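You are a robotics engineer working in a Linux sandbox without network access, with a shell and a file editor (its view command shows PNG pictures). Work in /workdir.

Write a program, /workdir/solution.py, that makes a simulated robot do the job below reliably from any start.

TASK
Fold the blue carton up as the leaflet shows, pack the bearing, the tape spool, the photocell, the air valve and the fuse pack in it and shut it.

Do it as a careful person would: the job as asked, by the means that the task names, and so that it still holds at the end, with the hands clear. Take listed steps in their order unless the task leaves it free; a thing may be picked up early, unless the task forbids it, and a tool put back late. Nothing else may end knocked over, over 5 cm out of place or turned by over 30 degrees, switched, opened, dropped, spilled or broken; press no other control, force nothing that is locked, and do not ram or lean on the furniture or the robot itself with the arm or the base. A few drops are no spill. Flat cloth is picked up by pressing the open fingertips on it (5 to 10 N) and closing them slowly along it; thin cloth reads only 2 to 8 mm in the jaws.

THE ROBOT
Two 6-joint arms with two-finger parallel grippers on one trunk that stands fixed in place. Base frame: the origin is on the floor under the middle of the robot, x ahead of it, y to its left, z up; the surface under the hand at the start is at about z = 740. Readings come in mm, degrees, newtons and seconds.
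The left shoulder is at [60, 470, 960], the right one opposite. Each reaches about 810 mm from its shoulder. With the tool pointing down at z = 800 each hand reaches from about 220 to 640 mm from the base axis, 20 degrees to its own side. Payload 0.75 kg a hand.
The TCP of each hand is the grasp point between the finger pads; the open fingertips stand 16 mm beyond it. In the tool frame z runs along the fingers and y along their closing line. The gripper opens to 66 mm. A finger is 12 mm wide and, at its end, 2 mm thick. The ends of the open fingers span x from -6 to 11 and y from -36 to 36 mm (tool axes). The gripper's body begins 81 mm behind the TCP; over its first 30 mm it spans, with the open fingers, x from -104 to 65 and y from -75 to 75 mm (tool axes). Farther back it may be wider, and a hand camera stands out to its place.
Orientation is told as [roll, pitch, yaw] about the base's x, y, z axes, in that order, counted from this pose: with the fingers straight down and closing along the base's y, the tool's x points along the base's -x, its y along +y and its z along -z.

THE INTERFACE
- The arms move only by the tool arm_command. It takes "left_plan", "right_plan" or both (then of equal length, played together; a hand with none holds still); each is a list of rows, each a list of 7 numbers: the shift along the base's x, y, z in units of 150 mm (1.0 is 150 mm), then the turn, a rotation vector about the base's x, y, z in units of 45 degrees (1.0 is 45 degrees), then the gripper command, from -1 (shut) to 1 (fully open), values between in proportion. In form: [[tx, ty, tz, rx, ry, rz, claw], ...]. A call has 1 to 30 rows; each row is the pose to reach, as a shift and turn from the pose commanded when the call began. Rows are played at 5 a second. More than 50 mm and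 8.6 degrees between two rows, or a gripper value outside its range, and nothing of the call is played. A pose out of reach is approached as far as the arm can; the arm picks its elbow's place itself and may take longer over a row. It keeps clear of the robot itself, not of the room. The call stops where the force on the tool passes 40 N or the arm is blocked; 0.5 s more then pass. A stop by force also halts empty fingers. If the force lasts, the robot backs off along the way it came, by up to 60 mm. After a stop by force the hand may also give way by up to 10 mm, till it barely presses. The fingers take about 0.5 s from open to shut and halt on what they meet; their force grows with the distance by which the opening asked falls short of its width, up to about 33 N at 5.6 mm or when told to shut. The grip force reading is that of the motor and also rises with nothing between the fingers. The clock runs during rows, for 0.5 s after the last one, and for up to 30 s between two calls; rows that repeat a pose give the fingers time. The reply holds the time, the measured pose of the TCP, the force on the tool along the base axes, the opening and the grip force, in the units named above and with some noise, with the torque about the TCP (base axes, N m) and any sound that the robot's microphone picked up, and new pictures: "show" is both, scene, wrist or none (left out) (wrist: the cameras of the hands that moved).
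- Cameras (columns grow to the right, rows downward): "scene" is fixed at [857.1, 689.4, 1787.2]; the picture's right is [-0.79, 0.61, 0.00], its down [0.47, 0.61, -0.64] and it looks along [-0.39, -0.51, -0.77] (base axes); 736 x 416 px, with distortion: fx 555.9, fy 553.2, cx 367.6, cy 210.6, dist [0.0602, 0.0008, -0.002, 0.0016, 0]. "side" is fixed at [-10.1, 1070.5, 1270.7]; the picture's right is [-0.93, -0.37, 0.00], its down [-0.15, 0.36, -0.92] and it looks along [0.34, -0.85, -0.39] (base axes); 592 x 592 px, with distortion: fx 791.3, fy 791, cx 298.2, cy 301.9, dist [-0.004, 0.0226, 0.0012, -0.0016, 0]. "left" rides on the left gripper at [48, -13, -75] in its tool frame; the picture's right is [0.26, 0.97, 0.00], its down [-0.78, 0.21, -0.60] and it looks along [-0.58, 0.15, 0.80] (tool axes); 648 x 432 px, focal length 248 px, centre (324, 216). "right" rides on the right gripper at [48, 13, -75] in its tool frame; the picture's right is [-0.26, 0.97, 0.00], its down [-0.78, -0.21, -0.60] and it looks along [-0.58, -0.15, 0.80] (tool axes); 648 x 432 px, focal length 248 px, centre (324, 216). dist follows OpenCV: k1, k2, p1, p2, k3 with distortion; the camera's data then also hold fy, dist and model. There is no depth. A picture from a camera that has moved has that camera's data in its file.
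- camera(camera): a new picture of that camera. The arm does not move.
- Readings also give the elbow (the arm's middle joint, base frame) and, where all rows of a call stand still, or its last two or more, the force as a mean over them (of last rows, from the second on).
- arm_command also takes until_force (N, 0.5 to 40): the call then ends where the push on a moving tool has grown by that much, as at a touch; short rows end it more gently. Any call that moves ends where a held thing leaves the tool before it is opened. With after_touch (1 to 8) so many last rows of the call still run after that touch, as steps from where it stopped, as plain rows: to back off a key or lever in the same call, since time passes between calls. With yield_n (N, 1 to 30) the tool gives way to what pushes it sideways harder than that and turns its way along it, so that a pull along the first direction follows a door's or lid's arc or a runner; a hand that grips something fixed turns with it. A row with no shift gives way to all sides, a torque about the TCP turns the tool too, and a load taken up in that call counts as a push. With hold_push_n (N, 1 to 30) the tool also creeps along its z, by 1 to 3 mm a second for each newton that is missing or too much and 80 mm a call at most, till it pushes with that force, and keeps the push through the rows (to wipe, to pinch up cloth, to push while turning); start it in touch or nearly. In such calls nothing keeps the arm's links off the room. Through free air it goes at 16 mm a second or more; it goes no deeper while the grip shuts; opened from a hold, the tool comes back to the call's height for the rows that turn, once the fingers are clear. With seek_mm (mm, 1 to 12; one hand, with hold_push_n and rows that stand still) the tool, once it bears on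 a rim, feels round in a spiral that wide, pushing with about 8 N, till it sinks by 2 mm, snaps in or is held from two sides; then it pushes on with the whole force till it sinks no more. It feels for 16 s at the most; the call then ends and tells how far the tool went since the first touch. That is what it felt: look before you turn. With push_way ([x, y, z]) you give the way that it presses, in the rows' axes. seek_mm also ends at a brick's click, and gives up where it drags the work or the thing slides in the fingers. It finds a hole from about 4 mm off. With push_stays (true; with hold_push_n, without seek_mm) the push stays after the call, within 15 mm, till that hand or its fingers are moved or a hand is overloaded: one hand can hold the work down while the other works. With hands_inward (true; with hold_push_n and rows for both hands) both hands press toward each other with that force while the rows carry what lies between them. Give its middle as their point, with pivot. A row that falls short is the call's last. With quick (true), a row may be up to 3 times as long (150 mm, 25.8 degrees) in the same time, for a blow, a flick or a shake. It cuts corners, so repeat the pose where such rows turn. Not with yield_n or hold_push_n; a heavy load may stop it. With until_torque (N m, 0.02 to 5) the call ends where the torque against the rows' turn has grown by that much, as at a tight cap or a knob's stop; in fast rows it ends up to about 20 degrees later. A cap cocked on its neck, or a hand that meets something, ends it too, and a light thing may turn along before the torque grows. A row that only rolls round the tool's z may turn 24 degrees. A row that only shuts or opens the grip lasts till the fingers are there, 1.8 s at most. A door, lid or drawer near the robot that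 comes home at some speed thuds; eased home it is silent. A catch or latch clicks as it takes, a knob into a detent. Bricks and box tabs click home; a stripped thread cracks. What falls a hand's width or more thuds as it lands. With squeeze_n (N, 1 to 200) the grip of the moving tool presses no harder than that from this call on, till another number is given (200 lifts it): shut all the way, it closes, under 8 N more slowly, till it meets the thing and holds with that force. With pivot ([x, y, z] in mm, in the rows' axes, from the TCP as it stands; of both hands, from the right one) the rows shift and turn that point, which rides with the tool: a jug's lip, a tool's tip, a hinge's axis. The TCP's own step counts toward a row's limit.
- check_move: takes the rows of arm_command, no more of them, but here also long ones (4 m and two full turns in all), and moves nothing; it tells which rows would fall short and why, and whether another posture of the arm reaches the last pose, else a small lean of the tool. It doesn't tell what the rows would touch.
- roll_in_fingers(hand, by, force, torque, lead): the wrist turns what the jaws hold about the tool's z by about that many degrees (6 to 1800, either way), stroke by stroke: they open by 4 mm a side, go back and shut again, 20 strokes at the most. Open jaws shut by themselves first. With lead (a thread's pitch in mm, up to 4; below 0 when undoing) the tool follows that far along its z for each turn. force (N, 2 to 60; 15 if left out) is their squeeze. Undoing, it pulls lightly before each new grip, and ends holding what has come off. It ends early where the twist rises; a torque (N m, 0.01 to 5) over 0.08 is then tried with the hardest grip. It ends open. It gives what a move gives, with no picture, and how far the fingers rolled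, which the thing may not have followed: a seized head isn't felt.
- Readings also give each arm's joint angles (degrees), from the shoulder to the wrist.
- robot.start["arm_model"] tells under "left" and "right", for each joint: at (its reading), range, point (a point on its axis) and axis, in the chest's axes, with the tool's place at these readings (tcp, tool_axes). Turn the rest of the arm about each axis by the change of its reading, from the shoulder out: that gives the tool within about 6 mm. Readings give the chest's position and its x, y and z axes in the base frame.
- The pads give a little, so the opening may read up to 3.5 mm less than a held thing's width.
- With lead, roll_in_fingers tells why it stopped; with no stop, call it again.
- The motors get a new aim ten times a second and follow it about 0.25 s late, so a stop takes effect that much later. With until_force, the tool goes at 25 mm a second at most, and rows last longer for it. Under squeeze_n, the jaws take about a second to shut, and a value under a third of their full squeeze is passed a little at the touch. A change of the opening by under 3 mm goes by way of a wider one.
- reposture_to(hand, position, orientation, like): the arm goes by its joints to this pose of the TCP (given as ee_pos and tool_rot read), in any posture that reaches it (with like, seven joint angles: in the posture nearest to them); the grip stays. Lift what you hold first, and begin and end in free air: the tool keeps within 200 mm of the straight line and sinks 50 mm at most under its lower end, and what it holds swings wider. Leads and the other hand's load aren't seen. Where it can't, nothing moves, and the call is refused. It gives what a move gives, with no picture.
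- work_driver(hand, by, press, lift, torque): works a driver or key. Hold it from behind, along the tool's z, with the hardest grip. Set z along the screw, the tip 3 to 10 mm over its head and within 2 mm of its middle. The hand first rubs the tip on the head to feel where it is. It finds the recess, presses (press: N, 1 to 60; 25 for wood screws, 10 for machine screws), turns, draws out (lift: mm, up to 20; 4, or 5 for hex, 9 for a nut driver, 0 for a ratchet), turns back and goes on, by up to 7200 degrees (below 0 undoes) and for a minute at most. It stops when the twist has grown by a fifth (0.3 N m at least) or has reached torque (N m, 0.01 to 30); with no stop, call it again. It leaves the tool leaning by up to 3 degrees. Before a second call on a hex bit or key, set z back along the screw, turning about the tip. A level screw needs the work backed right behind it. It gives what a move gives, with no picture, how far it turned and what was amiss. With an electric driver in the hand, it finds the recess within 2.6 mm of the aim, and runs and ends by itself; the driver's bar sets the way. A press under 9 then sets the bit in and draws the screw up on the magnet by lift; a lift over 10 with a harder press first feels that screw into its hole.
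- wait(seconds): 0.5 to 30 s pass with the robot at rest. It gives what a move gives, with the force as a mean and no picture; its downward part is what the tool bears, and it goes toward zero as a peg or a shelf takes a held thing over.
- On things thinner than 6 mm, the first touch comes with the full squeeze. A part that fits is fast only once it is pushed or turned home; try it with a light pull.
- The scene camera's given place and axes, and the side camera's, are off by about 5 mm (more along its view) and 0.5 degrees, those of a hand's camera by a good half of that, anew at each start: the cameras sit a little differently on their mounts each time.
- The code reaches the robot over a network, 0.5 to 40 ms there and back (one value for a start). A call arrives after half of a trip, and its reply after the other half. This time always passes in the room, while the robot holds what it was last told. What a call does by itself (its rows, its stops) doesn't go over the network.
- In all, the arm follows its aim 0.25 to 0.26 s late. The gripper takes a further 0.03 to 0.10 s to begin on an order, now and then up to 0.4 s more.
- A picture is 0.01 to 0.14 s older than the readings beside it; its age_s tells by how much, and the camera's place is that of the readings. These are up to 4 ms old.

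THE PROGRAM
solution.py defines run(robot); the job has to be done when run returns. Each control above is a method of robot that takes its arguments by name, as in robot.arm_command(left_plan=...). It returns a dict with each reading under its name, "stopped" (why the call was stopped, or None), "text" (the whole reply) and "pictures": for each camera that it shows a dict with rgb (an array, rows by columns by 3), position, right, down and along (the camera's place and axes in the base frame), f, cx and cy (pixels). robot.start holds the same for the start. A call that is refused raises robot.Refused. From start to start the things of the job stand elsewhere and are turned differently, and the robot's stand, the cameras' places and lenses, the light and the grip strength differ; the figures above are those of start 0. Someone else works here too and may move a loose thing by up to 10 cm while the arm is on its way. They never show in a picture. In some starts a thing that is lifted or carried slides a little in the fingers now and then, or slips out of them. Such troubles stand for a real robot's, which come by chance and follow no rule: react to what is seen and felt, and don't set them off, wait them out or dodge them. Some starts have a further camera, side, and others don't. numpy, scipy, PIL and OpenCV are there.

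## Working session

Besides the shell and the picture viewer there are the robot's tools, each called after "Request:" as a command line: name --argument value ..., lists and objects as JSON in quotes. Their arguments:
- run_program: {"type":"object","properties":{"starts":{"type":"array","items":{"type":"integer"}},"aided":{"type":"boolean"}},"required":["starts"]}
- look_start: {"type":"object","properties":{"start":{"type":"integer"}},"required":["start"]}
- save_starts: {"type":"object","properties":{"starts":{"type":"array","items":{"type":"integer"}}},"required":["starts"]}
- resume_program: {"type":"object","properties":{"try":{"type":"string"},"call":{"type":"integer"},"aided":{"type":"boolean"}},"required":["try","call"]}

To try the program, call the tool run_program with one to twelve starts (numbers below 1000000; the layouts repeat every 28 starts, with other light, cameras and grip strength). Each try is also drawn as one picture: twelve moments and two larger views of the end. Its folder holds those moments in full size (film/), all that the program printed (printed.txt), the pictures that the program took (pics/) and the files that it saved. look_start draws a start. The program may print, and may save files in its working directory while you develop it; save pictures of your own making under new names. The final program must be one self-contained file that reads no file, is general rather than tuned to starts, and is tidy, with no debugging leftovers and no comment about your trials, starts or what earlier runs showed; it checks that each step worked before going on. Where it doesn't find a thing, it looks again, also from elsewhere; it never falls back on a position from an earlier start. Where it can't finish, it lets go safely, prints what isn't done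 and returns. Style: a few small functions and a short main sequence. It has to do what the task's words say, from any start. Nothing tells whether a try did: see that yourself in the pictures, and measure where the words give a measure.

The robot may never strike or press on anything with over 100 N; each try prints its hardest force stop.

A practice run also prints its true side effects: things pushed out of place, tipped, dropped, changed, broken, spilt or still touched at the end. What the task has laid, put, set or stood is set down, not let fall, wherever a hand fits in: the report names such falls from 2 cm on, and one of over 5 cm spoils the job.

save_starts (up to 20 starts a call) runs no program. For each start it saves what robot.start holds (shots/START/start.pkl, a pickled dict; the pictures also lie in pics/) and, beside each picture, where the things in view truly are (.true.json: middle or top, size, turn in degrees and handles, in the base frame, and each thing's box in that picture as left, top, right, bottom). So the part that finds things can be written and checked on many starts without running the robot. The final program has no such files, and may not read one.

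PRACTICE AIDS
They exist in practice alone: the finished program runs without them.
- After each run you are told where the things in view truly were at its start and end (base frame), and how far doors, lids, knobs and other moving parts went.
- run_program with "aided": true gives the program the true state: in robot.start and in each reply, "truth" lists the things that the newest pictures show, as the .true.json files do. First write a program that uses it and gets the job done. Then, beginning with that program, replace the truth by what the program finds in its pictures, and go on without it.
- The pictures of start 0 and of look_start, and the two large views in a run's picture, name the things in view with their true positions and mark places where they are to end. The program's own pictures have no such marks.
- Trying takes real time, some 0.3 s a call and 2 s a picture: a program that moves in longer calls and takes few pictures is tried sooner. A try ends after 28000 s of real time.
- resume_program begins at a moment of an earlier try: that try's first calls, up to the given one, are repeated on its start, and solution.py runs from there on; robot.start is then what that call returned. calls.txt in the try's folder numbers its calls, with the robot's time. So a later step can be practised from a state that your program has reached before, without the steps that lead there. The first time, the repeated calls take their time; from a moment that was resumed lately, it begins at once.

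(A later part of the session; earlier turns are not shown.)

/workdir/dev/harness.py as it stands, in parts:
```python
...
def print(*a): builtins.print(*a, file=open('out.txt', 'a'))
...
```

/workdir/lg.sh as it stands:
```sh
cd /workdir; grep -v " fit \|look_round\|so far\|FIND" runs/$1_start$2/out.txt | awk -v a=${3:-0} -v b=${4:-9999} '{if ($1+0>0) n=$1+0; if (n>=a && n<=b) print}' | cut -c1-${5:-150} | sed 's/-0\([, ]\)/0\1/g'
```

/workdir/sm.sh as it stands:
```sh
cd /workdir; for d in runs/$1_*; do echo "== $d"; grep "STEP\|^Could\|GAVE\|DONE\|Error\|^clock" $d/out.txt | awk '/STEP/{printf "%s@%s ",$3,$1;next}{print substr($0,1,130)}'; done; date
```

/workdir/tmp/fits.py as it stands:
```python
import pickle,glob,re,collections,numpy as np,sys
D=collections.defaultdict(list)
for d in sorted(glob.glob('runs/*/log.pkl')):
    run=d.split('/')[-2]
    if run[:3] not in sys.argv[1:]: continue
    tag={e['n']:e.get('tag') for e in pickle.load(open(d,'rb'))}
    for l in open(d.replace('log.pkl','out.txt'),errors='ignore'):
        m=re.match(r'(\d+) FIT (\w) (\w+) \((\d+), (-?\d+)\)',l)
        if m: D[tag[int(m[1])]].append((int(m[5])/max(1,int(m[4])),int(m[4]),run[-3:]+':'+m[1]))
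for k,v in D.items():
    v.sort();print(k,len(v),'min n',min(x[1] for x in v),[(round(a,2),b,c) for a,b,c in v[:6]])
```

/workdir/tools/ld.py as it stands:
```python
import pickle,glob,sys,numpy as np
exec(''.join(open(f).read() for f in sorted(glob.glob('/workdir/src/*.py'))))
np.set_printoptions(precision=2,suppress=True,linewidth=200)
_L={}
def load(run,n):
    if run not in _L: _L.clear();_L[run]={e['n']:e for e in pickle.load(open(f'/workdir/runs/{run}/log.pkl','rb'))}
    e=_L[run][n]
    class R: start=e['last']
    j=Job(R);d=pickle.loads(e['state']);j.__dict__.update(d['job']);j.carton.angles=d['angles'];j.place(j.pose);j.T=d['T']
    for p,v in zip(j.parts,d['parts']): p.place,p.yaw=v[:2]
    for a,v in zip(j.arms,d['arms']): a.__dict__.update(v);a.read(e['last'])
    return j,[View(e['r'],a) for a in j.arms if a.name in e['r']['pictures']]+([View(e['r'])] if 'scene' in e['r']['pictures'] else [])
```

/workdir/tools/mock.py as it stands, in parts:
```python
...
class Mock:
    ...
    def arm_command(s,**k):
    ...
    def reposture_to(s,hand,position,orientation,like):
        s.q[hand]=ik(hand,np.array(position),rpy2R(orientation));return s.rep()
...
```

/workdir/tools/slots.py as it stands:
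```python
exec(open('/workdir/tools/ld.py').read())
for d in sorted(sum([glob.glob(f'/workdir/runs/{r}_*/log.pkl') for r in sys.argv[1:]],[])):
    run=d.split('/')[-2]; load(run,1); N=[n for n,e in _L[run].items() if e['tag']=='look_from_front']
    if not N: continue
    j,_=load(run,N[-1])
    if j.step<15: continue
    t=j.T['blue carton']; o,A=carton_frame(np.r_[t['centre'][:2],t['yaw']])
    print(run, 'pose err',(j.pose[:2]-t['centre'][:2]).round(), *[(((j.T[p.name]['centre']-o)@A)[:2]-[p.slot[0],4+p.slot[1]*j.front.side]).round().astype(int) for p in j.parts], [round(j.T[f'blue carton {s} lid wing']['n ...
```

Request:
run_program --starts '[177,178,180,181,190,191]' --aided true

```text
start 177: the program ran to its end; ended at 762 s after 254 calls; force stops 0; side effects: none; picture: runs/105_start177/film.png
truly, at the start (base frame, mm): blue carton middle [365.0, 149.0, 741.0], turned 176.0 degrees; bearing middle [569.0, 329.0, 749.0], turned -12.0 degrees; blue carton inside top [365.0, 147.0, 743.0], turned 176.0 degrees; tape spool middle [574.0, 240.0, 749.0], turned 12.0 degrees; photocell middle [474.0, 509.0, 749.0], turned 87.0 degrees; air valve middle [325.0, -222.0, 750.0], turned 54.0 degrees; fuse pack middle [560.0, -168.0, 749.0], turned 169.0 degrees; blue carton inner wall middle [377.0, 308.0, 741.0], turned to 0.0 degrees (shut 90.0, open 0.0); blue carton wall top middle [375.0, 282.0, 741.0], turned to -0.0 degrees (shut 90.0, open 0.0); blue carton front wall middle [373.0, 254.0, 741.0], turned to -0.0 degrees (shut 90.0, open 0.0); blue carton left front ear middle [493.0, 247.0, 741.0], turned to -0.0 degrees (shut 90.0, open 0.0); blue carton right lid wing middle [240.0, -52.0, 741.0], turned to 0.0 degrees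 (shut 90.0, open 0.0); blue carton lid middle [350.0, -57.0, 741.0], turned to 0.0 degrees (shut 90.0, open 0.0); blue carton right back ear middle [238.0, 53.0, 741.0], turned to 0.0 degrees (shut 90.0, open 0.0); blue carton back wall middle [358.0, 43.0, 741.0], turned to -0.0 degrees (shut 90.0, open 0.0); blue carton right front ear middle [253.0, 265.0, 741.0], turned to -0.0 degrees (shut 90.0, open 0.0)
truly, at the end (base frame, mm): blue carton middle [394.0, 74.0, 741.0], turned -178.0 degrees; bearing middle [399.0, 99.0, 752.0], turned 6.0 degrees; blue carton inside top [394.0, 72.0, 743.0], turned -178.0 degrees; tape spool middle [451.0, 95.0, 752.0], turned 24.0 degrees; photocell middle [340.0, 104.0, 752.0], turned 92.0 degrees; air valve middle [436.0, 37.0, 753.0], turned -177.0 degrees; fuse pack middle [355.0, 35.0, 752.0], turned 3.0 degrees; blue carton wall top middle [391.0, 153.0, 790.0], turned to 86.5 degrees (shut 90.0, open 0.0); blue carton front wall middle [391.0, 156.0, 766.0], turned to 89.4 degrees (shut 90.0, open 0.0); blue carton inner wall middle [391.0, 149.0, 766.0], turned to 92.6 degrees (shut 90.0, open 0.0); blue carton lid flap middle [392.0, 144.0, 763.0], turned to 84.8 degrees (shut 90.0, open 0.0); blue carton right front ear middle [324.0, 150.0, 766.0], turned to 89.6 degrees (shut 90.0, open 0.0); blue carton left front ear middle [459.0, 155.0, 766.0], turned to 89.6 degrees (shut 90.0, open 0.0); blue carton lid middle [395.0, 67.0, 786.0], turned to 94.9 degrees (shut 90.0, open 0.0); blue carton right side middle [298.0, 70.0, 766.0], turned to 89.7 degrees (shut 90.0, open 0.0); blue carton right lid wing middle [302.0, 66.0, 768.0], turned to 89.4 degrees (shut 90.0, open 0.0)
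truly, parts that move: blue carton inner wall turns from 90 (shut) to 0 (open) degrees: 0 at the start, 0 to 121 on the way, 92.6 at the end; blue carton wall top turns from 90 (shut) to 0 (open) degrees: -0 at the start, -0.1 to 88 on the way, 86.5 at the end; blue carton front wall turns from 90 (shut) to 0 (open) degrees: -0 at the start, -0.1 to 90.6 on the way, 89.4 at the end; blue carton left front ear turns from 90 (shut) to 0 (open) degrees: -0 at the start, -63.1 to 165.7 on the way, 89.6 at the end; blue carton right lid wing turns from 90 (shut) to 0 (open) degrees: 0 at the start, 0 to 172 on the way, 89.4 at the end; blue carton lid turns from 90 (shut) to 0 (open) degrees: 0 at the start, -0.5 to 94.9 on the way, 94.9 at the end; blue carton right back ear turns from 90 (shut) to 0 (open) degrees: 0 at the start, -77.6 to 172 on the way, 90.4 at the end; blue carton back wall turns from 90 (shut) to 0 (open) degrees: -0 at the start, -2.1 to 90.6 on the way, 87.6 at the end

start 178: the program ran to its end; ended at 690 s after 234 calls; force stops 0; side effects: none; picture: runs/105_start178/film.png
truly, at the start (base frame, mm): blue carton middle [436.0, -68.0, 741.0], turned -165.0 degrees; bearing middle [372.0, 333.0, 749.0], turned 23.0 degrees; blue carton inside top [436.0, -69.0, 743.0], turned -165.0 degrees; tape spool middle [530.0, 277.0, 749.0], turned 35.0 degrees; photocell middle [524.0, 192.0, 749.0], turned -17.0 degrees; air valve middle [373.0, -436.0, 750.0], turned 42.0 degrees; fuse pack middle [296.0, -416.0, 749.0], turned 92.0 degrees; blue carton inner wall middle [395.0, 87.0, 741.0], turned to 0.0 degrees (shut 90.0, open 0.0); blue carton wall top middle [402.0, 61.0, 741.0], turned to -0.0 degrees (shut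 90.0, open 0.0); blue carton front wall middle [409.0, 35.0, 741.0], turned to -0.0 degrees (shut 90.0, open 0.0); blue carton left front ear middle [525.0, 67.0, 741.0], turned to -0.0 degrees (shut 90.0, open 0.0); blue carton right front ear middle [292.0, 5.0, 741.0], turned to -0.0 degrees (shut 90.0, open 0.0); blue carton right side middle [319.0, -98.0, 741.0], turned to 0.0 degrees (shut 90.0, open 0.0); blue carton right back ear middle [346.0, -200.0, 741.0], turned to 0.0 degrees (shut 90.0, open 0.0); blue carton back wall middle [463.0, -170.0, 741.0], turned to -0.0 degrees (shut 90.0, open 0.0); blue carton left side middle [553.0, -37.0, 741.0], turned to 0.0 degrees (shut 90.0, open 0.0)
truly, at the end (base frame, mm): blue carton middle [400.0, 85.0, 741.0], turned -176.0 degrees; bearing middle [398.0, 112.0, 752.0], turned -132.0 degrees; blue carton inside top [400.0, 84.0, 743.0], turned -176.0 degrees; tape spool middle [454.0, 110.0, 752.0], turned 46.0 degrees; photocell middle [343.0, 107.0, 752.0], turned -88.0 degrees; air valve middle [445.0, 49.0, 753.0], turned -174.0 degrees; blue carton wall top middle [395.0, 164.0, 789.0], turned to 92.9 degrees (shut 90.0, open 0.0); blue carton front wall middle [394.0, 167.0, 766.0], turned to 89.4 degrees (shut 90.0, open 0.0); blue carton inner wall middle [395.0, 160.0, 766.0], turned to 86.2 degrees (shut 90.0, open 0.0); blue carton lid flap middle [395.0, 155.0, 766.0], turned to 85.7 degrees (shut 90.0, open 0.0); blue carton right front ear middle [327.0, 159.0, 766.0], turned to 89.6 degrees (shut 90.0, open 0.0); blue carton left front ear middle [462.0, 168.0, 766.0], turned to 89.6 degrees (shut 90.0, open 0.0); blue carton lid middle [400.0, 78.0, 788.0], turned to 93.9 degrees (shut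 90.0, open 0.0); blue carton right side middle [304.0, 79.0, 766.0], turned to 89.6 degrees (shut 90.0, open 0.0); blue carton right lid wing middle [308.0, 75.0, 769.0], turned to 88.1 degrees (shut 90.0, open 0.0); blue carton left side middle [496.0, 92.0, 766.0], turned to 89.7 degrees (shut 90.0, open 0.0)
truly, parts that move: blue carton inner wall turns from 90 (shut) to 0 (open) degrees: 0 at the start, 0 to 111.2 on the way, 86.2 at the end; blue carton wall top turns from 90 (shut) to 0 (open) degrees: -0 at the start, -0.1 to 94.7 on the way, 92.9 at the end; blue carton front wall turns from 90 (shut) to 0 (open) degrees: -0 at the start, -0 to 90.4 on the way, 89.4 at the end; blue carton left front ear turns from 90 (shut) to 0 (open) degrees: -0 at the start, -63.9 to 165.5 on the way, 89.6 at the end; blue carton right front ear turns from 90 (shut) to 0 (open) degrees: -0 at the start, -78.4 to 169.5 on the way, 89.6 at the end; blue carton right side turns from 90 (shut) to 0 (open) degrees: 0 at the start, 0 to 160.9 on the way, 89.6 at the end; blue carton right back ear turns from 90 (shut) to 0 (open) degrees: 0 at the start, -76.5 to 172 on the way, 90.2 at the end; blue carton back wall turns from 90 (shut) to 0 (open) degrees: -0 at the start, -2.5 to 90.6 on the way, 88.8 at the end

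start 180: the program ran to its end; ended at 783 s after 268 calls; force stops 1, the hardest at 40 N; side effects: none; picture: runs/105_start180/film.png
truly, at the start (base frame, mm): blue carton middle [407.0, 10.0, 741.0], turned -162.0 degrees; bearing middle [335.0, 275.0, 749.0], turned -167.0 degrees; blue carton inside top [408.0, 9.0, 743.0], turned -162.0 degrees; tape spool middle [585.0, 219.0, 749.0], turned -113.0 degrees; photocell middle [422.0, 342.0, 749.0], turned 141.0 degrees; air valve middle [397.0, -413.0, 750.0], turned 75.0 degrees; fuse pack middle [319.0, -324.0, 749.0], turned -107.0 degrees; blue carton inner wall middle [357.0, 162.0, 741.0], turned to 0.0 degrees (shut 90.0, open 0.0); blue carton wall top middle [365.0, 137.0, 741.0], turned to -0.0 degrees (shut 90.0, open 0.0); blue carton left front ear middle [488.0, 150.0, 741.0], turned to -0.0 degrees (shut 90.0, open 0.0); blue carton front wall middle [374.0, 111.0, 741.0], turned to -0.0 degrees (shut 90.0, open 0.0); blue carton right back ear middle [326.0, -127.0, 741.0], turned to 0.0 degrees (shut 90.0, open 0.0); blue carton right lid wing middle [368.0, -223.0, 741.0], turned to 0.0 degrees (shut 90.0, open 0.0); blue carton right side middle [293.0, -28.0, 741.0], turned to 0.0 degrees (shut 90.0, open 0.0); blue carton left side middle [522.0, 49.0, 741.0], turned to 0.0 degrees (shut 90.0, open 0.0); blue carton right front ear middle [259.0, 74.0, 741.0], turned to -0.0 degrees (shut 90.0, open 0.0)
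truly, at the end (base frame, mm): blue carton middle [392.0, 89.0, 741.0], turned -174.0 degrees; bearing middle [398.0, 112.0, 752.0], turned 52.0 degrees; blue carton inside top [392.0, 88.0, 743.0], turned -174.0 degrees; tape spool middle [448.0, 114.0, 752.0], turned 52.0 degrees; photocell middle [333.0, 117.0, 752.0], turned -81.0 degrees; air valve middle [433.0, 55.0, 753.0], turned -175.0 degrees; fuse pack middle [354.0, 52.0, 752.0], turned 6.0 degrees; blue carton wall top middle [384.0, 168.0, 789.0], turned to 93.9 degrees (shut 90.0, open 0.0); blue carton front wall middle [384.0, 171.0, 766.0], turned to 89.4 degrees (shut 90.0, open 0.0); blue carton inner wall middle [384.0, 164.0, 765.0], turned to 85.2 degrees (shut 90.0, open 0.0); blue carton lid flap middle [385.0, 159.0, 764.0], turned to 84.9 degrees (shut 90.0, open 0.0); blue carton right front ear middle [317.0, 161.0, 766.0], turned to 89.6 degrees (shut 90.0, open 0.0); blue carton left front ear middle [451.0, 174.0, 766.0], turned to 89.6 degrees (shut 90.0, open 0.0); blue carton lid middle [393.0, 82.0, 786.0], turned to 94.8 degrees (shut 90.0, open 0.0); blue carton right side middle [296.0, 80.0, 766.0], turned to 89.7 degrees (shut 90.0, open 0.0); blue carton right lid wing middle [301.0, 75.0, 768.0], turned to 89.3 degrees (shut 90.0, open 0.0)
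truly, parts that move: blue carton inner wall turns from 90 (shut) to 0 (open) degrees: 0 at the start, 0 to 102.4 on the way, 85.2 at the end; blue carton wall top turns from 90 (shut) to 0 (open) degrees: -0 at the start, -0.1 to 94.4 on the way, 93.9 at the end; blue carton left front ear turns from 90 (shut) to 0 (open) degrees: -0 at the start, -57.4 to 165.9 on the way, 89.6 at the end; blue carton front wall turns from 90 (shut) to 0 (open) degrees: -0 at the start, -0.1 to 90.5 on the way, 89.4 at the end; blue carton right back ear turns from 90 (shut) to 0 (open) degrees: 0 at the start, -78.1 to 172 on the way, 90.1 at the end; blue carton right lid wing turns from 90 (shut) to 0 (open) degrees: 0 at the start, 0 to 172 on the way, 89.3 at the end; blue carton right side turns from 90 (shut) to 0 (open) degrees: 0 at the start, 0 to 161 on the way, 89.7 at the end; blue carton left side turns from 90 (shut) to 0 (open) degrees: 0 at the start, 0 to 154.4 on the way, 89.7 at the end

start 181: the program ran to its end; ended at 743 s after 251 calls; force stops 0; side effects: none; picture: runs/105_start181/film.png
truly, at the start (base frame, mm): blue carton middle [410.0, 84.0, 741.0], turned -165.0 degrees; bearing middle [324.0, 394.0, 749.0], turned 119.0 degrees; blue carton inside top [411.0, 82.0, 743.0], turned -165.0 degrees; tape spool middle [503.0, 351.0, 749.0], turned -20.0 degrees; photocell middle [654.0, 186.0, 749.0], turned 3.0 degrees; air valve middle [378.0, -344.0, 750.0], turned 74.0 degrees; fuse pack middle [476.0, -331.0, 749.0], turned -36.0 degrees; blue carton front wall middle [382.0, 186.0, 741.0], turned to -0.0 degrees (shut 90.0, open 0.0); blue carton wall top middle [375.0, 212.0, 741.0], turned to -0.0 degrees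 (shut 90.0, open 0.0); blue carton right back ear middle [322.0, -50.0, 741.0], turned to 0.0 degrees (shut 90.0, open 0.0); blue carton inner wall middle [368.0, 238.0, 741.0], turned to 0.0 degrees (shut 90.0, open 0.0); blue carton right lid wing middle [360.0, -147.0, 741.0], turned to 0.0 degrees (shut 90.0, open 0.0); blue carton back wall middle [438.0, -18.0, 741.0], turned to -0.0 degrees (shut 90.0, open 0.0); blue carton right front ear middle [265.0, 155.0, 741.0], turned to -0.0 degrees (shut 90.0, open 0.0); blue carton left front ear middle [498.0, 219.0, 741.0], turned to -0.0 degrees (shut 90.0, open 0.0); blue carton right side middle [294.0, 52.0, 741.0], turned to 0.0 degrees (shut 90.0, open 0.0)
truly, at the end (base frame, mm): blue carton middle [395.0, 84.0, 741.0], turned -179.0 degrees; bearing middle [394.0, 106.0, 752.0], turned -45.0 degrees; blue carton inside top [395.0, 83.0, 743.0], turned -179.0 degrees; tape spool middle [451.0, 102.0, 752.0], turned -19.0 degrees; photocell middle [338.0, 115.0, 752.0], turned 90.0 degrees; air valve middle [435.0, 45.0, 753.0], turned -178.0 degrees; fuse pack middle [353.0, 48.0, 752.0], turned -179.0 degrees; blue carton wall top middle [394.0, 163.0, 789.0], turned to 94.4 degrees (shut 90.0, open 0.0); blue carton front wall middle [394.0, 166.0, 766.0], turned to 89.4 degrees (shut 90.0, open 0.0); blue carton inner wall middle [394.0, 159.0, 765.0], turned to 84.7 degrees (shut 90.0, open 0.0); blue carton lid flap middle [394.0, 154.0, 763.0], turned to 84.7 degrees (shut 90.0, open 0.0); blue carton right front ear middle [326.0, 162.0, 766.0], turned to 89.6 degrees (shut 90.0, open 0.0); blue carton left front ear middle [461.0, 164.0, 766.0], turned to 89.6 degrees (shut 90.0, open 0.0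); blue carton lid middle [395.0, 77.0, 786.0], turned to 94.9 degrees (shut 90.0, open 0.0); blue carton right side middle [298.0, 83.0, 766.0], turned to 89.7 degrees (shut 90.0, open 0.0); blue carton right lid wing middle [303.0, 78.0, 768.0], turned to 89.3 degrees (shut 90.0, open 0.0)
truly, parts that move: blue carton front wall turns from 90 (shut) to 0 (open) degrees: -0 at the start, -0.1 to 90.4 on the way, 89.4 at the end; blue carton wall top turns from 90 (shut) to 0 (open) degrees: -0 at the start, -0.1 to 94.9 on the way, 94.4 at the end; blue carton right back ear turns from 90 (shut) to 0 (open) degrees: 0 at the start, -76.5 to 172 on the way, 90.1 at the end; blue carton inner wall turns from 90 (shut) to 0 (open) degrees: 0 at the start, 0 to 110.4 on the way, 84.7 at the end; blue carton right lid wing turns from 90 (shut) to 0 (open) degrees: 0 at the start, 0 to 172 on the way, 89.3 at the end; blue carton back wall turns from 90 (shut) to 0 (open) degrees: -0 at the start, -2.3 to 90.6 on the way, 87.6 at the end; blue carton right front ear turns from 90 (shut) to 0 (open) degrees: -0 at the start, -78.6 to 169.9 on the way, 89.6 at the end; blue carton left front ear turns from 90 (shut) to 0 (open) degrees: -0 at the start, -65.7 to 165.7 on the way, 89.6 at the end

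start 190: the program ran to its end; ended at 687 s after 234 calls; force stops 0; side effects: none; picture: runs/105_start190/film.png
truly, at the start (base frame, mm): blue carton middle [493.0, 41.0, 741.0], turned 165.0 degrees; bearing middle [340.0, 368.0, 749.0], turned -95.0 degrees; blue carton inside top [492.0, 39.0, 743.0], turned 165.0 degrees; tape spool middle [557.0, 379.0, 749.0], turned -44.0 degrees; photocell middle [539.0, 275.0, 749.0], turned -76.0 degrees; air valve middle [448.0, -427.0, 750.0], turned -13.0 degrees; fuse pack middle [649.0, -360.0, 749.0], turned 140.0 degrees; blue carton right front ear middle [404.0, 175.0, 741.0], turned to -0.0 degrees (shut 90.0, open 0.0); blue carton right side middle [376.0, 71.0, 741.0], turned to 0.0 degrees (shut 90.0, open 0.0); blue carton right lid wing middle [333.0, -134.0, 741.0], turned to 0.0 degrees (shut 90.0, open 0.0); blue carton right back ear middle [350.0, -30.0, 741.0], turned to 0.0 degrees (shut 90.0, open 0.0); blue carton front wall middle [520.0, 143.0, 741.0], turned to -0.0 degrees (shut 90.0, open 0.0); blue carton wall top middle [527.0, 169.0, 741.0], turned to -0.0 degrees (shut 90.0, open 0.0); blue carton inner wall middle [534.0, 195.0, 741.0], turned to 0.0 degrees (shut 90.0, open 0.0); blue carton lid middle [440.0, -159.0, 741.0], turned to 0.0 degrees (shut 90.0, open 0.0); blue carton back wall middle [466.0, -62.0, 741.0], turned to -0.0 degrees (shut 90.0, open 0.0)
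truly, at the end (base frame, mm): blue carton middle [397.0, 87.0, 741.0], turned -178.0 degrees; bearing middle [399.0, 110.0, 752.0], turned 106.0 degrees; blue carton inside top [397.0, 85.0, 743.0], turned -178.0 degrees; tape spool middle [453.0, 107.0, 752.0], turned -48.0 degrees; photocell middle [341.0, 104.0, 752.0], turned -90.0 degrees; air valve middle [441.0, 50.0, 753.0], turned -177.0 degrees; fuse pack middle [354.0, 50.0, 752.0], turned 1.0 degrees; blue carton wall top middle [395.0, 166.0, 789.0], turned to 94.2 degrees (shut 90.0, open 0.0); blue carton front wall middle [395.0, 169.0, 766.0], turned to 89.4 degrees (shut 90.0, open 0.0); blue carton inner wall middle [395.0, 162.0, 765.0], turned to 85.0 degrees (shut 90.0, open 0.0); blue carton lid flap middle [395.0, 157.0, 763.0], turned to 84.7 degrees (shut 90.0, open 0.0); blue carton right front ear middle [327.0, 164.0, 766.0], turned to 89.6 degrees (shut 90.0, open 0.0); blue carton left front ear middle [462.0, 168.0, 766.0], turned to 89.6 degrees (shut 90.0, open 0.0); blue carton lid middle [397.0, 80.0, 786.0], turned to 94.9 degrees (shut 90.0, open 0.0); blue carton right side middle [301.0, 84.0, 766.0], turned to 89.7 degrees (shut 90.0, open 0.0); blue carton right lid wing middle [305.0, 80.0, 768.0], turned to 89.2 degrees (shut 90.0, open 0.0)
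truly, parts that move: blue carton right front ear turns from 90 (shut) to 0 (open) degrees: -0 at the start, -78.4 to 169.9 on the way, 89.6 at the end; blue carton right side turns from 90 (shut) to 0 (open) degrees: 0 at the start, 0 to 160.9 on the way, 89.7 at the end; blue carton right lid wing turns from 90 (shut) to 0 (open) degrees: 0 at the start, 0 to 172 on the way, 89.2 at the end; blue carton right back ear turns from 90 (shut) to 0 (open) degrees: 0 at the start, -76.7 to 172 on the way, 90.1 at the end; blue carton front wall turns from 90 (shut) to 0 (open) degrees: -0 at the start, -0.1 to 90.5 on the way, 89.4 at the end; blue carton wall top turns from 90 (shut) to 0 (open) degrees: -0 at the start, -0.1 to 95 on the way, 94.2 at the end; blue carton inner wall turns from 90 (shut) to 0 (open) degrees: 0 at the start, 0 to 108.9 on the way, 85 at the end; blue carton lid turns from 90 (shut) to 0 (open) degrees: 0 at the start, -0.5 to 95 on the way, 94.9 at the end

start 191: the program ran to its end; ended at 995 s after 327 calls; force stops 3, the hardest at 44 N; side effects: none; picture: runs/105_start191/film.png
truly, at the start (base frame, mm): blue carton middle [477.0, -56.0, 741.0], turned -175.0 degrees; bearing middle [450.0, 419.0, 749.0], turned 63.0 degrees; blue carton inside top [478.0, -57.0, 743.0], turned -175.0 degrees; tape spool middle [703.0, 198.0, 749.0], turned -156.0 degrees; photocell middle [653.0, 113.0, 749.0], turned 179.0 degrees; air valve middle [540.0, -524.0, 750.0], turned 96.0 degrees; fuse pack middle [384.0, -483.0, 749.0], turned 37.0 degrees; blue carton right lid wing middle [386.0, -274.0, 741.0], turned to 0.0 degrees (shut 90.0, open 0.0); blue carton right back ear middle [367.0, -171.0, 741.0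], turned to 0.0 degrees (shut 90.0, open 0.0); blue carton lid middle [496.0, -261.0, 741.0], turned to 0.0 degrees (shut 90.0, open 0.0); blue carton back wall middle [487.0, -161.0, 741.0], turned to -0.0 degrees (shut 90.0, open 0.0); blue carton lid flap middle [505.0, -357.0, 741.0], turned to 0.0 degrees (shut 90.0, open 0.0); blue carton right side middle [357.0, -67.0, 741.0], turned to 0.0 degrees (shut 90.0, open 0.0); blue carton left lid wing middle [606.0, -254.0, 741.0], turned to 0.0 degrees (shut 90.0, open 0.0); blue carton left back ear middle [607.0, -150.0, 741.0], turned to 0.0 degrees (shut 90.0, open 0.0); blue carton left side middle [598.0, -45.0, 741.0], turned to 0.0 degrees (shut 90.0, open 0.0)
truly, at the end (base frame, mm): blue carton middle [381.0, 77.0, 741.0], turned -176.0 degrees; bearing middle [380.0, 101.0, 752.0], turned -104.0 degrees; blue carton inside top [381.0, 75.0, 743.0], turned -176.0 degrees; tape spool middle [434.0, 100.0, 752.0], turned 159.0 degrees; photocell middle [324.0, 102.0, 752.0], turned -85.0 degrees; air valve middle [424.0, 41.0, 753.0], turned -177.0 degrees; fuse pack middle [343.0, 37.0, 752.0], turned -175.0 degrees; blue carton wall top middle [375.0, 155.0, 789.0], turned to 92.6 degrees (shut 90.0, open 0.0); blue carton front wall middle [375.0, 158.0, 766.0], turned to 89.4 degrees (shut 90.0, open 0.0); blue carton inner wall middle [376.0, 151.0, 766.0], turned to 86.5 degrees (shut 90.0, open 0.0); blue carton lid flap middle [376.0, 147.0, 765.0], turned to 85.3 degrees (shut 90.0, open 0.0); blue carton right front ear middle [308.0, 150.0, 766.0], turned to 89.6 degrees (shut 90.0, open 0.0); blue carton left front ear middle [443.0, 160.0, 766.0], turned to 89.6 degrees (shut 90.0, open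 0.0); blue carton lid middle [381.0, 70.0, 787.0], turned to 94.4 degrees (shut 90.0, open 0.0); blue carton right side middle [285.0, 70.0, 766.0], turned to 89.6 degrees (shut 90.0, open 0.0); blue carton right lid wing middle [289.0, 66.0, 768.0], turned to 89.8 degrees (shut 90.0, open 0.0)
truly, parts that move: blue carton right lid wing turns from 90 (shut) to 0 (open) degrees: 0 at the start, 0 to 172 on the way, 89.8 at the end; blue carton right back ear turns from 90 (shut) to 0 (open) degrees: 0 at the start, -75.8 to 172 on the way, 90.5 at the end; blue carton lid turns from 90 (shut) to 0 (open) degrees: 0 at the start, -0.5 to 94.4 on the way, 94.4 at the end; blue carton back wall turns from 90 (shut) to 0 (open) degrees: -0 at the start, -2.3 to 90.6 on the way, 88.6 at the end; blue carton lid flap turns from 90 (shut) to 0 (open) degrees: 0 at the start, 0 to 132.5 on the way, 85.3 at the end; blue carton right side turns from 90 (shut) to 0 (open) degrees: 0 at the start, 0 to 160.9 on the way, 89.6 at the end; blue carton left lid wing turns from 90 (shut) to 0 (open) degrees: 0 at the start, 0 to 172 on the way, 90 at the end; blue carton left back ear turns from 90 (shut) to 0 (open) degrees: 0 at the start, -54.1 to 170.6 on the way, 89.4 at the end
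```

```bash
cd /workdir && sh sm.sh 105; python3 tools/slots.py 105; python3 tmp/fits.py 105; grep -a "^10 FIND" runs/105*/out.txt | awk '{printf "%s ", ($4=="True"||$4=="False")?$5:$6} NR%5==0{print ""}'
```

```text
== runs/105_start177
0@0 1@22 2@26 3@68 4@83 5@93 6@114 7@127 8@153 9@173 10@178 11@190 12@202 13@214 14@227 15@240 DONE
clock 761.6
== runs/105_start178
0@0 1@16 2@20 3@62 4@72 5@87 6@105 7@108 8@134 9@154 10@159 11@171 12@183 13@195 14@208 15@220 DONE
clock 690.5
== runs/105_start180
0@0 1@29 2@33 Could not fold the sides up: out of reach
3@93 4@103 5@113 6@131 7@134 8@165 9@185 10@190 11@202 12@214 13@226 14@240 15@254 DONE
clock 783.0
== runs/105_start181
0@0 1@29 2@33 3@78 4@88 5@103 6@121 7@124 8@150 9@170 10@175 11@187 12@199 13@211 14@224 15@237 DONE
clock 742.8
== runs/105_start190
0@0 1@16 2@20 3@62 4@75 5@85 6@103 7@106 8@132 9@152 10@157 11@169 12@181 13@193 14@207 15@220 DONE
clock 687.2
== runs/105_start191
0@0 1@22 2@30 3@72 4@85 5@95 Could not fold the front wall over them: stopped in row 5 (left hand): the force on the tool passed its limit at 40 N (the reading
6@131 7@134 Could not fold the lid's wings: stopped in row 1 (right hand): the force on the tool passed its limit at 40 N (the readings are fr
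Could not fold the lid's wings: stopped in row 7 (right hand): the force on the tool passed its limit at 44 N (the readings are fr
8@227 9@247 10@252 11@264 12@276 13@288 14@300 15@313 DONE
clock 994.8
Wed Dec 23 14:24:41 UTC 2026
105_start177 pose err [ 4. -4.] [-11  -2] [-4  1] [ -4 -10] [-1 -3] [ 1 -3] [90, 90]
105_start178 pose err [-2. -3.] [-5 -3] [-2 -2] [-2 -2] [-3 -3] [ 0 -6] [90, 90]
105_start180 pose err [ 8. -5.] [-13   2] [-4  1] [ -1 -12] [ 2 -3] [ 1 -7] [90, 90]
105_start181 pose err [ 6. -2.] [-5  0] [-3  2] [ -2 -10] [-1 -3] [ 3 -5] [90, 90]
105_start190 pose err [ 6. -4.] [-6  0] [-1  0] [-1  5] [-4 -5] [ 4 -4] [90, 90]
105_start191 pose err [ 1. -3.] [-5 -2] [-1 -1] [-2 -8] [-2 -5] [ 0 -3] [90, 90]
slide 14 min n 64 [(0.77, 74, '190:20'), (0.78, 89, '180:33'), (0.79, 72, '191:26'), (0.81, 95, '180:30'), (0.82, 204, '191:23'), (0.84, 79, '177:26')]
fold 100 min n 94 [(0.91, 182, '178:154'), (0.93, 182, '181:170'), (0.94, 185, '190:137'), (0.95, 173, '180:185'), (0.95, 102, '180:43'), (0.95, 106, '178:25')]
fold_ear 48 min n 140 [(0.89, 176, '180:113'), (0.89, 232, '178:85'), (0.89, 205, '178:87'), (0.9, 185, '181:103'), (0.91, 206, '190:85'), (0.92, 230, '181:101')]
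pull 12 min n 218 [(0.98, 281, '191:134'), (0.98, 266, '180:134'), (0.98, 285, '178:108'), (0.98, 266, '191:75'), (0.99, 276, '190:65'), (0.99, 280, '181:57')]
fold_front 13 min n 101 [(0.9, 106, '180:118'), (0.91, 110, '180:114'), (0.94, 110, '191:100'), (0.94, 106, '177:98'), (0.95, 101, '181:104'), (0.95, 109, '191:96')]
look_from_front 78 min n 155 [(0.79, 206, '180:202'), (0.82, 211, '180:192'), (0.83, 155, '180:121'), (0.84, 252, '177:190'), (0.84, 237, '180:254'), (0.87, 166, '178:95')]
press_wall 6 min n 119 [(0.84, 126, '177:106'), (0.85, 119, '190:98'), (0.9, 123, '180:126'), (0.92, 129, '178:100'), (0.93, 119, '191:126'), (0.95, 124, '181:116')]
raise_back 12 min n 207 [(0.85, 251, '180:190'), (0.96, 227, '178:159'), (0.96, 437, '177:174'), (0.96, 264, '190:157'), (0.96, 412, '180:186'), (0.96, 444, '190:153')]
carry_in 30 min n 184 [(0.81, 197, '191:283'), (0.83, 184, '191:271'), (0.85, 255, '178:190'), (0.85, 248, '190:188'), (0.85, 217, '180:221'), (0.86, 238, '181:206')]
shut_lid 6 min n 415 [(0.9, 438, '190:234'), (0.9, 454, '191:327'), (0.91, 427, '177:254'), (0.91, 436, '178:234'), (0.92, 434, '180:268'), (0.97, 415, '181:251')]
0.87 0.92 0.83 0.76 0.77 
0.93 0.94 0.82 0.85 0.82 
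0.91 0.92 0.92 0.83 0.85 
0.92 0.94 0.78 0.86 0.81 
0.90 0.92 0.88 0.79 0.72 
0.91 0.84 0.56 0.75 0.82 
```

```bash
cd /workdir && grep -an '!!' runs/105_start180/out.txt | grep -v heard | cut -c1-260; sh lg.sh 105 180 36 56 150; echo; grep -an '!!' runs/105_start191/out.txt | grep -v heard | cut -c1-100; sh lg.sh 105 191 135 175 150
```

```text
79:44    !! right hand out of reach, approached as far as the arm can: row 7 (row 7: the arm would meet the robot's body; short by 6.0 mm and 1.0 degrees)
82:45    !! stopped in row 1 (left hand): the force on the tool passed its limit at 40 N (the readings are from after the stop); the commanded pose is now the measured one
36 hold l -46,53,5 e -1,1,1 F 1,-3,20 w0/18
37 fold r 95,53,89 e 1,-1,-1 F 3,5,2 w66/0 [391, 13, 741, -180, 0]
38 fold r 151,54,72 e 0,0,0 F -4,-8,-3 w66/0
38 FIT r ok (106, 104) pose 398,10,180 err 7,-3,0 wob 0,0,0 ns -0/0 nfe -0/0 nbe 0/0
39 touch r 152,56,3 e 1,2,2 F 3,9,22 w66/0 l -45,53,5 e -1,1,1 F 6,-7,29 w0/18
40 engage r 144,55,3 e -1,1,0 F 23,8,8 w66/0 l -45,52,5 e -1,0,1 F -10,-4,29 w0/18
41 sweep r 80,83,31 e -51,29,-6 F 0,1,-4 w66/0 l -44,53,5 e -1,1,1 F -11,-1,26 w0/18 [391, 12, 741, -180, 0] rs=9
42 fold r 95,54,90 e 1,0,0 F 5,6,1 w66/0 l -44,54,5 e -1,2,1 F 2,-4,19 w0/18
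43 fold r 152,53,71 e 1,-1,-1 F -4,-7,-4 w66/0
43 FIT r ok (102, 97) pose 398,10,180 err 7,-2,0 wob 0,0,0 ns 8/9 nfe -1/0 nbe 0/0
44 touch r 154,56,2 e 3,2,1 F 2,5,11 w66/0 l -45,54,5 e -1,2,1 F 4,-4,28 w0/18
44    !! right hand out of reach, approached as far as the arm can: row 7 (row 7: the arm would meet the robot's body; short by 6.0 mm and 1.0 degrees
Could not fold the sides up: out of reach
45 let_go l -42,56,6 e 10,50,-114 F 0,-1,3 w10/0
45    !! stopped in row 1 (left hand): the force on the tool passed its limit at 40 N (the readings are from after the stop); the commanded pose is no
46 let_go r 163,82,117 e 1,0,-3 F -1,0,-5 w66/0

160:102    !! stopped in row 5 (left hand): the force on the tool passed its limit at 40 N (the read
241:151    !! stopped in row 1 (right hand): the force on the tool passed its limit at 40 N (the rea
307:189    !! stopped in row 7 (right hand): the force on the tool passed its limit at 44 N (the rea
135 hold r 0,330,131 e 0,0,1 F 5,3,0 w66/0 l 0,204,44 e 0,-1,-1 F 6,-10,4 w0/22
136 hold l 0,205,3 e 0,0,-1 F 7,-13,21 w0/23
137 fold r 81,254,90 e 0,0,0 F -2,0,3 w66/0 [400, 76, 742, -180, 0]
138 fold r 137,253,72 e 0,-1,0 F -6,-4,-4 w66/0
138 FIT r ok (145, 140) pose 401,73,180 err 1,-3,0 wob 0,0,0 nw 1/0
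139 touch r 139,257,-2 e 1,3,-3 F 3,2,3 w66/0 l 1,203,4 e 0,0,-1 F 4,-8,26 w0/23
140 engage r 135,257,-2 e 4,3,0 F 26,10,11 w66/1 l 0,204,4 e -1,0,-1 F -2,-14,26 w0/23
141 sweep r 96,270,26 e -25,14,1 F 1,0,-5 w66/0 l 1,204,4 e 0,1,-1 F -9,-5,22 w0/23 [400, 75, 741, -179, 0]
142 fold r 82,254,89 e 1,0,-1 F 4,3,2 w66/0 l 2,205,4 e 1,1,0 F 4,-7,20 w0/23 [400, 75, 742, -179, 0]
143 fold r 136,253,73 e -1,-1,1 F -6,-4,-4 w66/0 [400, 75, 741, -179, 0]
143 FIT r ok (142, 138) pose 401,72,180 err 1,-3,-1 wob 0,0,0 nw 1/0
144 touch r 139,255,-3 e 2,1,-4 F 1,2,3 w66/0 l 1,203,4 e 1,1,0 F 5,-8,27 w0/23
145 engage r 135,258,-3 e 4,4,-6 F 19,0,-13 w66/1 l 1,204,4 e 0,2,-1 F -7,-9,28 w0/24
146 sweep r 93,273,28 e -29,17,0 F 1,0,-5 w66/0 l 1,204,4 e 1,2,-1 F -7,-7,28 w0/23 [398, 74, 742, -179, 0]
147 fold r 81,255,90 e 0,1,0 F 5,3,1 w66/0 l 1,204,4 e 1,2,0 F 4,-7,19 w0/23
148 fold r 137,253,72 e 0,-1,0 F -6,-3,-3 w66/0
148 FIT r ok (145, 141) pose 399,71,181 err 1,-3,0 wob 0,0,-1 nw 1/1
149 touch r 139,255,-2 e 2,1,-3 F 4,2,3 w66/0 l 2,203,4 e 1,2,0 F 1,0,26 w0/23
150 engage r 136,257,-2 e 4,3,0 F 33,14,17 w66/2 l 1,203,3 e 0,2,-1 F -15,1,27 w0/23
151 sweep r 136,256,-2 e 14,1,-28 F 0,2,2 w66/1 l 2,204,4 e 1,3,0 F 5,-5,2 w0/24 [397, 74, 742, -179, 0]
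151    !! stopped in row 1 (right hand): the force on the tool passed its limit at 40 N (the readings are from after the stop); the commanded pose is 
Could not fold the lid's wings: stopped in row 1 (right hand): the force on the tool passed its limit at 40 N (the readings are from after the stop); 
152 let_go l 8,153,113 e 0,-2,-7 F 0,0,-5 w10/0
153 let_go r 144,296,118 e 0,1,-2 F 1,-1,-5 w66/0
164 hold r 0,330,131 e 0,0,1 F -1,-1,3 w66/0 l 0,204,44 e 0,-1,-1 F 6,-10,3 w0/26
165 hold l 0,206,4 e 0,1,0 F 6,-10,20 w0/26
166 fold r 81,253,91 e 0,-1,1 F -2,-1,3 w66/0 [396, 76, 742, -179, 0]
167 fold r 137,254,72 e 0,0,0 F -5,-4,-3 w66/0
167 FIT r ok (156, 153) pose 397,72,181 err 1,-4,0 wob 0,0,0 nw 2/1
168 touch r 139,255,-2 e 1,1,-3 F 2,3,4 w66/0 l 0,205,4 e 0,1,0 F 1,-4,24 w0/26
169 engage r 132,257,-2 e 1,3,0 F 25,12,14 w66/1 l 0,206,4 e 0,2,0 F -10,-1,22 w0/26
170 sweep r 94,270,26 e -26,14,0 F 0,0,-5 w66/0 l 0,206,4 e 0,2,0 F -5,-8,23 w0/26 [393, 75, 741, -178, 0]
171 fold r 82,255,90 e 0,1,0 F 6,3,1 w66/0 l 0,206,4 e 0,2,0 F 4,-8,21 w0/26 [393, 75, 742, -178, 0]
172 fold r 137,253,72 e -1,-1,0 F -5,-4,-4 w66/0
172 FIT r ok (166, 163) pose 395,72,181 err 2,-3,-1 wob 0,0,-1 nw 0/0
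173 touch r 138,256,-2 e 1,2,-3 F 4,2,2 w66/0 l 1,205,4 e 0,2,0 F 0,-1,26 w0/26
174 engage r 134,257,-1 e 3,3,-5 F 19,-2,-13 w66/1 l 1,205,4 e 0,2,0 F -14,1,25 w0/26
175 sweep r 93,272,29 e -28,16,0 F 2,0,-4 w66/0 l 1,205,4 e 0,2,0 F -7,-8,27 w0/26 [392, 75, 742, -178, 0]
```

```bash
cd /workdir && sh lg.sh 105 191 95 103 170; sh lg.sh 105 191 114 124 170; grep -a "out of reach" runs/*/out.txt | grep '!!' | cut -c1-220 | tail -12
```

```text
95 fold_ear l 68,-124,76 e -2,1,0 F 2,-2,3 w66/0 rfe=90 rs=75
95 FIT l ok (200, 184) pose 404,9,180 err 0,-3,0 wob 0,0,0 ns 77/75 nfe 92/90
95 STEP 5 fold the front wall over them 276.0
96 fold_front l 0,-200,80 e 0,0,0 F 6,-4,1 w66/0
96 FIT l ok (109, 104) pose 406,9,180 err 2,-3,0 wob 0,0,0 fw -0/0 wt -2/-0
97 touch r 0,40,4 e 0,-1,0 F 2,3,22 w0/25 l -1,-189,2 e -1,0,1 F 4,-1,13 w29/0
98 engage r 0,40,4 e -1,-2,0 F 4,14,21 w0/25 l 0,-182,2 e 0,1,0 F 4,-18,5 w32/7
99 sweep r 0,39,4 e -1,-2,0 F 4,8,20 w0/25 l 1,-164,41 e 0,-4,-2 F 2,-12,2 w31/4 iw=25 wt=27
100 fold_front r 0,39,4 e -1,-2,0 F 4,5,20 w0/24 l 0,-201,78 e 0,-1,-2 F 6,-4,0 w66/0 iw=7 wt=7
100 FIT l ok (110, 103) pose 406,8,180 err 2,-4,0 wob 0,0,0 fw 0/1 wt 11/7
101 touch r 0,39,4 e -1,-2,0 F -2,0,26 w0/25 l 0,-190,2 e 0,-1,1 F 1,-3,16 w29/0
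102 engage r 0,39,5 e -1,-2,0 F 1,1,2 w0/24 l 8,-174,2 e 8,9,0 F 2,3,1 w29/0
102    !! stopped in row 5 (left hand): the force on the tool passed its limit at 40 N (the readings are from after the stop); the commanded pose is now the measured one
Could not fold the front wall over them: stopped in row 5 (left hand): the force on the tool passed its limit at 40 N (the readings are from after the stop); the commande
103 let_go l 7,-211,117 e -6,-11,-3 F 1,0,-5 w39/0
115 hold_base l -1,-230,131 e -1,0,1 F 2,-1,2 w66/0
116 hold r 1,39,45 e 1,-1,0 F -1,-1,2 w0/26
117 hold r 0,39,4 e 0,-1,0 F 7,8,21 w0/26
118 fold_front l 0,-199,80 e 0,1,0 F 5,-3,1 w66/0 [405, 12, 741, -180, 0]
118 FIT l ok (110, 105) pose 406,8,180 err 1,-4,0 wob 0,0,0 fw -0/0 wt 15/10
119 right_sides r 1,38,4 e 0,-2,0 F 5,5,20 w0/26 l -96,-27,35 e 1,3,-1 F -12,9,-5 w66/1
120 right_sides r 1,38,4 e 0,-2,0 F 0,4,20 w0/26 l 97,-31,36 e 0,-1,0 F 8,-8,3 w66/1
121 look_from_front r 1,38,4 e 0,-2,0 F 5,6,21 w0/26 l 0,-121,90 e 0,-1,0 F 6,-6,0 w66/0 [405, 13, 741, -180, 0] rs=92 ls=89
121 FIT l ok (162, 142) pose 406,9,180 err 1,-4,0 wob 0,0,0 ns 91/92 fs 89/89
122 pinch_wall r 1,39,4 e  F 0,2,19 w0/26 l -41,-127,76 e  F 2,-2,-7 w66/1
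123 pinch_wall r 0,39,4 e  F 2,3,19 w0/26 l -44,-140,64 e  F 6,-4,3 w40/0
124 pinch_wall r -1,40,3 e -2,-1,0 F 2,3,21 w0/26 l -46,-78,14 e  F -7,8,2 w9/33
runs/007_start3/out.txt:   !! right hand out of reach, approached as far as the arm can: row 5 (row 5: joint 6 at its end (1 is at the shoulder); short by 1.0 mm and 3.0 degrees)
runs/008_start3/out.txt:   !! left hand out of reach, approached as far as the arm can: row 19 (row 19: the arm would meet the robot's body; short by 9.0 mm and 2.0 degrees)
runs/008_start3/out.txt:   !! left hand out of reach, approached as far as the arm can: row 1 (row 1: the arm would meet the robot's body; short by 5.0 mm and 0.0 degrees)
runs/009_start3/out.txt:   !! left hand out of reach, approached as far as the arm can: row 3 (row 3: the arm would meet the robot's body; short by 11.0 mm and 0.0 degrees)
runs/027_start3/out.txt:   !! left hand out of reach, approached as far as the arm can: row 6 (row 6: the arm can't take that pose from this posture; short by 4.0 mm and 1.0 degrees)
runs/078_start48/out.txt:17    !! left hand out of reach, approached as far as the arm can: row 6 (row 6: the arm would meet the robot's body; short by 5.0 mm and 1.0 degrees)
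runs/081_start51/out.txt:104    !! right hand out of reach, approached as far as the arm can: row 2 (row 2: the arm would meet the other arm; short by 5.0 mm and 0.0 degrees)
runs/089_start107/out.txt:34    !! left hand out of reach, approached as far as the arm can: row 5 (row 5: the arm would meet the robot's body; short by 4.0 mm and 0.0 degrees)
runs/105_start180/out.txt:44    !! right hand out of reach, approached as far as the arm can: row 7 (row 7: the arm would meet the robot's body; short by 6.0 mm and 1.0 degrees)
```

```bash
cd /workdir && cat > solution.py <<'EOF'
import numpy as np
def run(robot):
    robot.reposture_to(hand="right", position=[330, -60, 830], orientation=[0, 0, 0])
    def go(rows):
        r = robot.arm_command(right_plan=[[x/150, 0, 0, 0, 0, 0, 1] for x in rows])
        print(rows[-1], r["right_ee_pos"], r["stopped"], [l for l in r["text"].split("\n") if "reach" in l or "command" in l])
    go([0, 0])
    for _ in range(4): go([-15, -30, -30, -30])
    go([0, 0]); go([0, 0])
    go([30, 60, 90, 120, 120, 120])
EOF
```

```text
(no output)
```

Request:
run_program --starts '[3]' --aided true

```text
start 3: the program ran to its end; ended at 11 s after 9 calls; force stops 0; side effects: none; picture: runs/106_start3/film.png
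truly, at the start (base frame, mm): blue carton middle [396.0, 20.0, 741.0], turned 173.0 degrees; bearing middle [374.0, 360.0, 749.0], turned -137.0 degrees; blue carton inside top [396.0, 19.0, 743.0], turned 173.0 degrees; tape spool middle [529.0, 282.0, 749.0], turned 66.0 degrees; photocell middle [266.0, 235.0, 749.0], turned -103.0 degrees; air valve middle [468.0, -368.0, 750.0], turned -5.0 degrees; fuse pack middle [299.0, -407.0, 749.0], turned -82.0 degrees; blue carton right front ear middle [291.0, 142.0, 741.0], turned to -0.0 degrees (shut 90.0, open 0.0); blue carton front wall middle [410.0, 125.0, 741.0], turned to -0.0 degrees (shut 90.0, open 0.0); blue carton wall top middle [414.0, 152.0, 741.0], turned to -0.0 degrees (shut 90.0, open 0.0); blue carton inner wall middle [417.0, 179.0, 741.0], turned to 0.0 degrees (shut 90.0, open 0.0); blue carton right side middle [277.0, 36.0, 741.0], turned to 0.0 degrees (shut 90.0, open 0.0); blue carton right lid wing middle [260.0, -173.0, 741.0], turned to 0.0 degrees (shut 90.0, open 0.0); blue carton lid middle [370.0, -184.0, 741.0], turned to 0.0 degrees (shut 90.0, open 0.0); blue carton back wall middle [383.0, -85.0, 741.0], turned to -0.0 degrees (shut 90.0, open 0.0); blue carton right back ear middle [263.0, -68.0, 741.0], turned to 0.0 degrees (shut 90.0, open 0.0)
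truly, at the end (base frame, mm): blue carton middle [396.0, 20.0, 741.0], turned 173.0 degrees; bearing middle [374.0, 360.0, 749.0], turned -137.0 degrees; blue carton inside top [396.0, 19.0, 743.0], turned 173.0 degrees; tape spool middle [529.0, 282.0, 749.0], turned 66.0 degrees; photocell middle [266.0, 235.0, 749.0], turned -103.0 degrees; air valve middle [468.0, -368.0, 750.0], turned -5.0 degrees; fuse pack middle [299.0, -407.0, 749.0], turned -82.0 degrees; blue carton right back ear middle [263.0, -68.0, 741.0], turned to 0.0 degrees (shut 90.0, open 0.0); blue carton back wall middle [383.0, -85.0, 741.0], turned to -0.0 degrees (shut 90.0, open 0.0); blue carton right side middle [277.0, 36.0, 741.0], turned to 0.0 degrees (shut 90.0, open 0.0); blue carton right lid wing middle [260.0, -173.0, 741.0], turned to 0.0 degrees (shut 90.0, open 0.0); blue carton lid middle [370.0, -184.0, 741.0], turned to 0.0 degrees (shut 90.0, open 0.0); blue carton left back ear middle [502.0, -100.0, 741.0], turned to 0.0 degrees (shut 90.0, open 0.0); blue carton front wall middle [410.0, 125.0, 741.0], turned to -0.0 degrees (shut 90.0, open 0.0); blue carton left side middle [516.0, 5.0, 741.0], turned to 0.0 degrees (shut 90.0, open 0.0); blue carton right front ear middle [291.0, 142.0, 741.0], turned to -0.0 degrees (shut 90.0, open 0.0)
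truly, parts that move: blue carton right front ear turns from 90 (shut) to 0 (open) degrees: -0 at the start, -0 to -0 on the way, -0 at the end; blue carton front wall turns from 90 (shut) to 0 (open) degrees: -0 at the start, -0 to -0 on the way, -0 at the end; blue carton wall top turns from 90 (shut) to 0 (open) degrees: -0 at the start, -0 to -0 on the way, -0 at the end; blue carton inner wall turns from 90 (shut) to 0 (open) degrees: 0 at the start, 0 to 0 on the way, 0 at the end; blue carton right side turns from 90 (shut) to 0 (open) degrees: 0 at the start, 0 to 0 on the way, 0 at the end; blue carton right lid wing turns from 90 (shut) to 0 (open) degrees: 0 at the start, 0 to 0 on the way, 0 at the end; blue carton lid turns from 90 (shut) to 0 (open) degrees: 0 at the start, 0 to 0 on the way, 0 at the end; blue carton back wall turns from 90 (shut) to 0 (open) degrees: -0 at the start, -0 to -0 on the way, -0 at the end
0 [329.9, -61.4, 827.8] None []
-30 [297.9, -64.7, 814.0] None []
-30 [267.8, -64.9, 815.1] None []
-30 [238.2, -64.6, 815.2] None []
-30 [208.0, -64.8, 816.9] None []
0 [208.0, -64.9, 817.0] None []
0 [207.9, -64.9, 817.1] None []
120 [328.8, -64.3, 824.2] None []
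```

```bash
cd /workdir && cat runs/106*/printed.txt
```

```text
0 [329.9, -61.4, 827.8] None []
-30 [297.9, -64.7, 814.0] None []
-30 [267.8, -64.9, 815.1] None []
-30 [238.2, -64.6, 815.2] None []
-30 [208.0, -64.8, 816.9] None []
0 [208.0, -64.9, 817.0] None []
0 [207.9, -64.9, 817.1] None []
120 [328.8, -64.3, 824.2] None []
```

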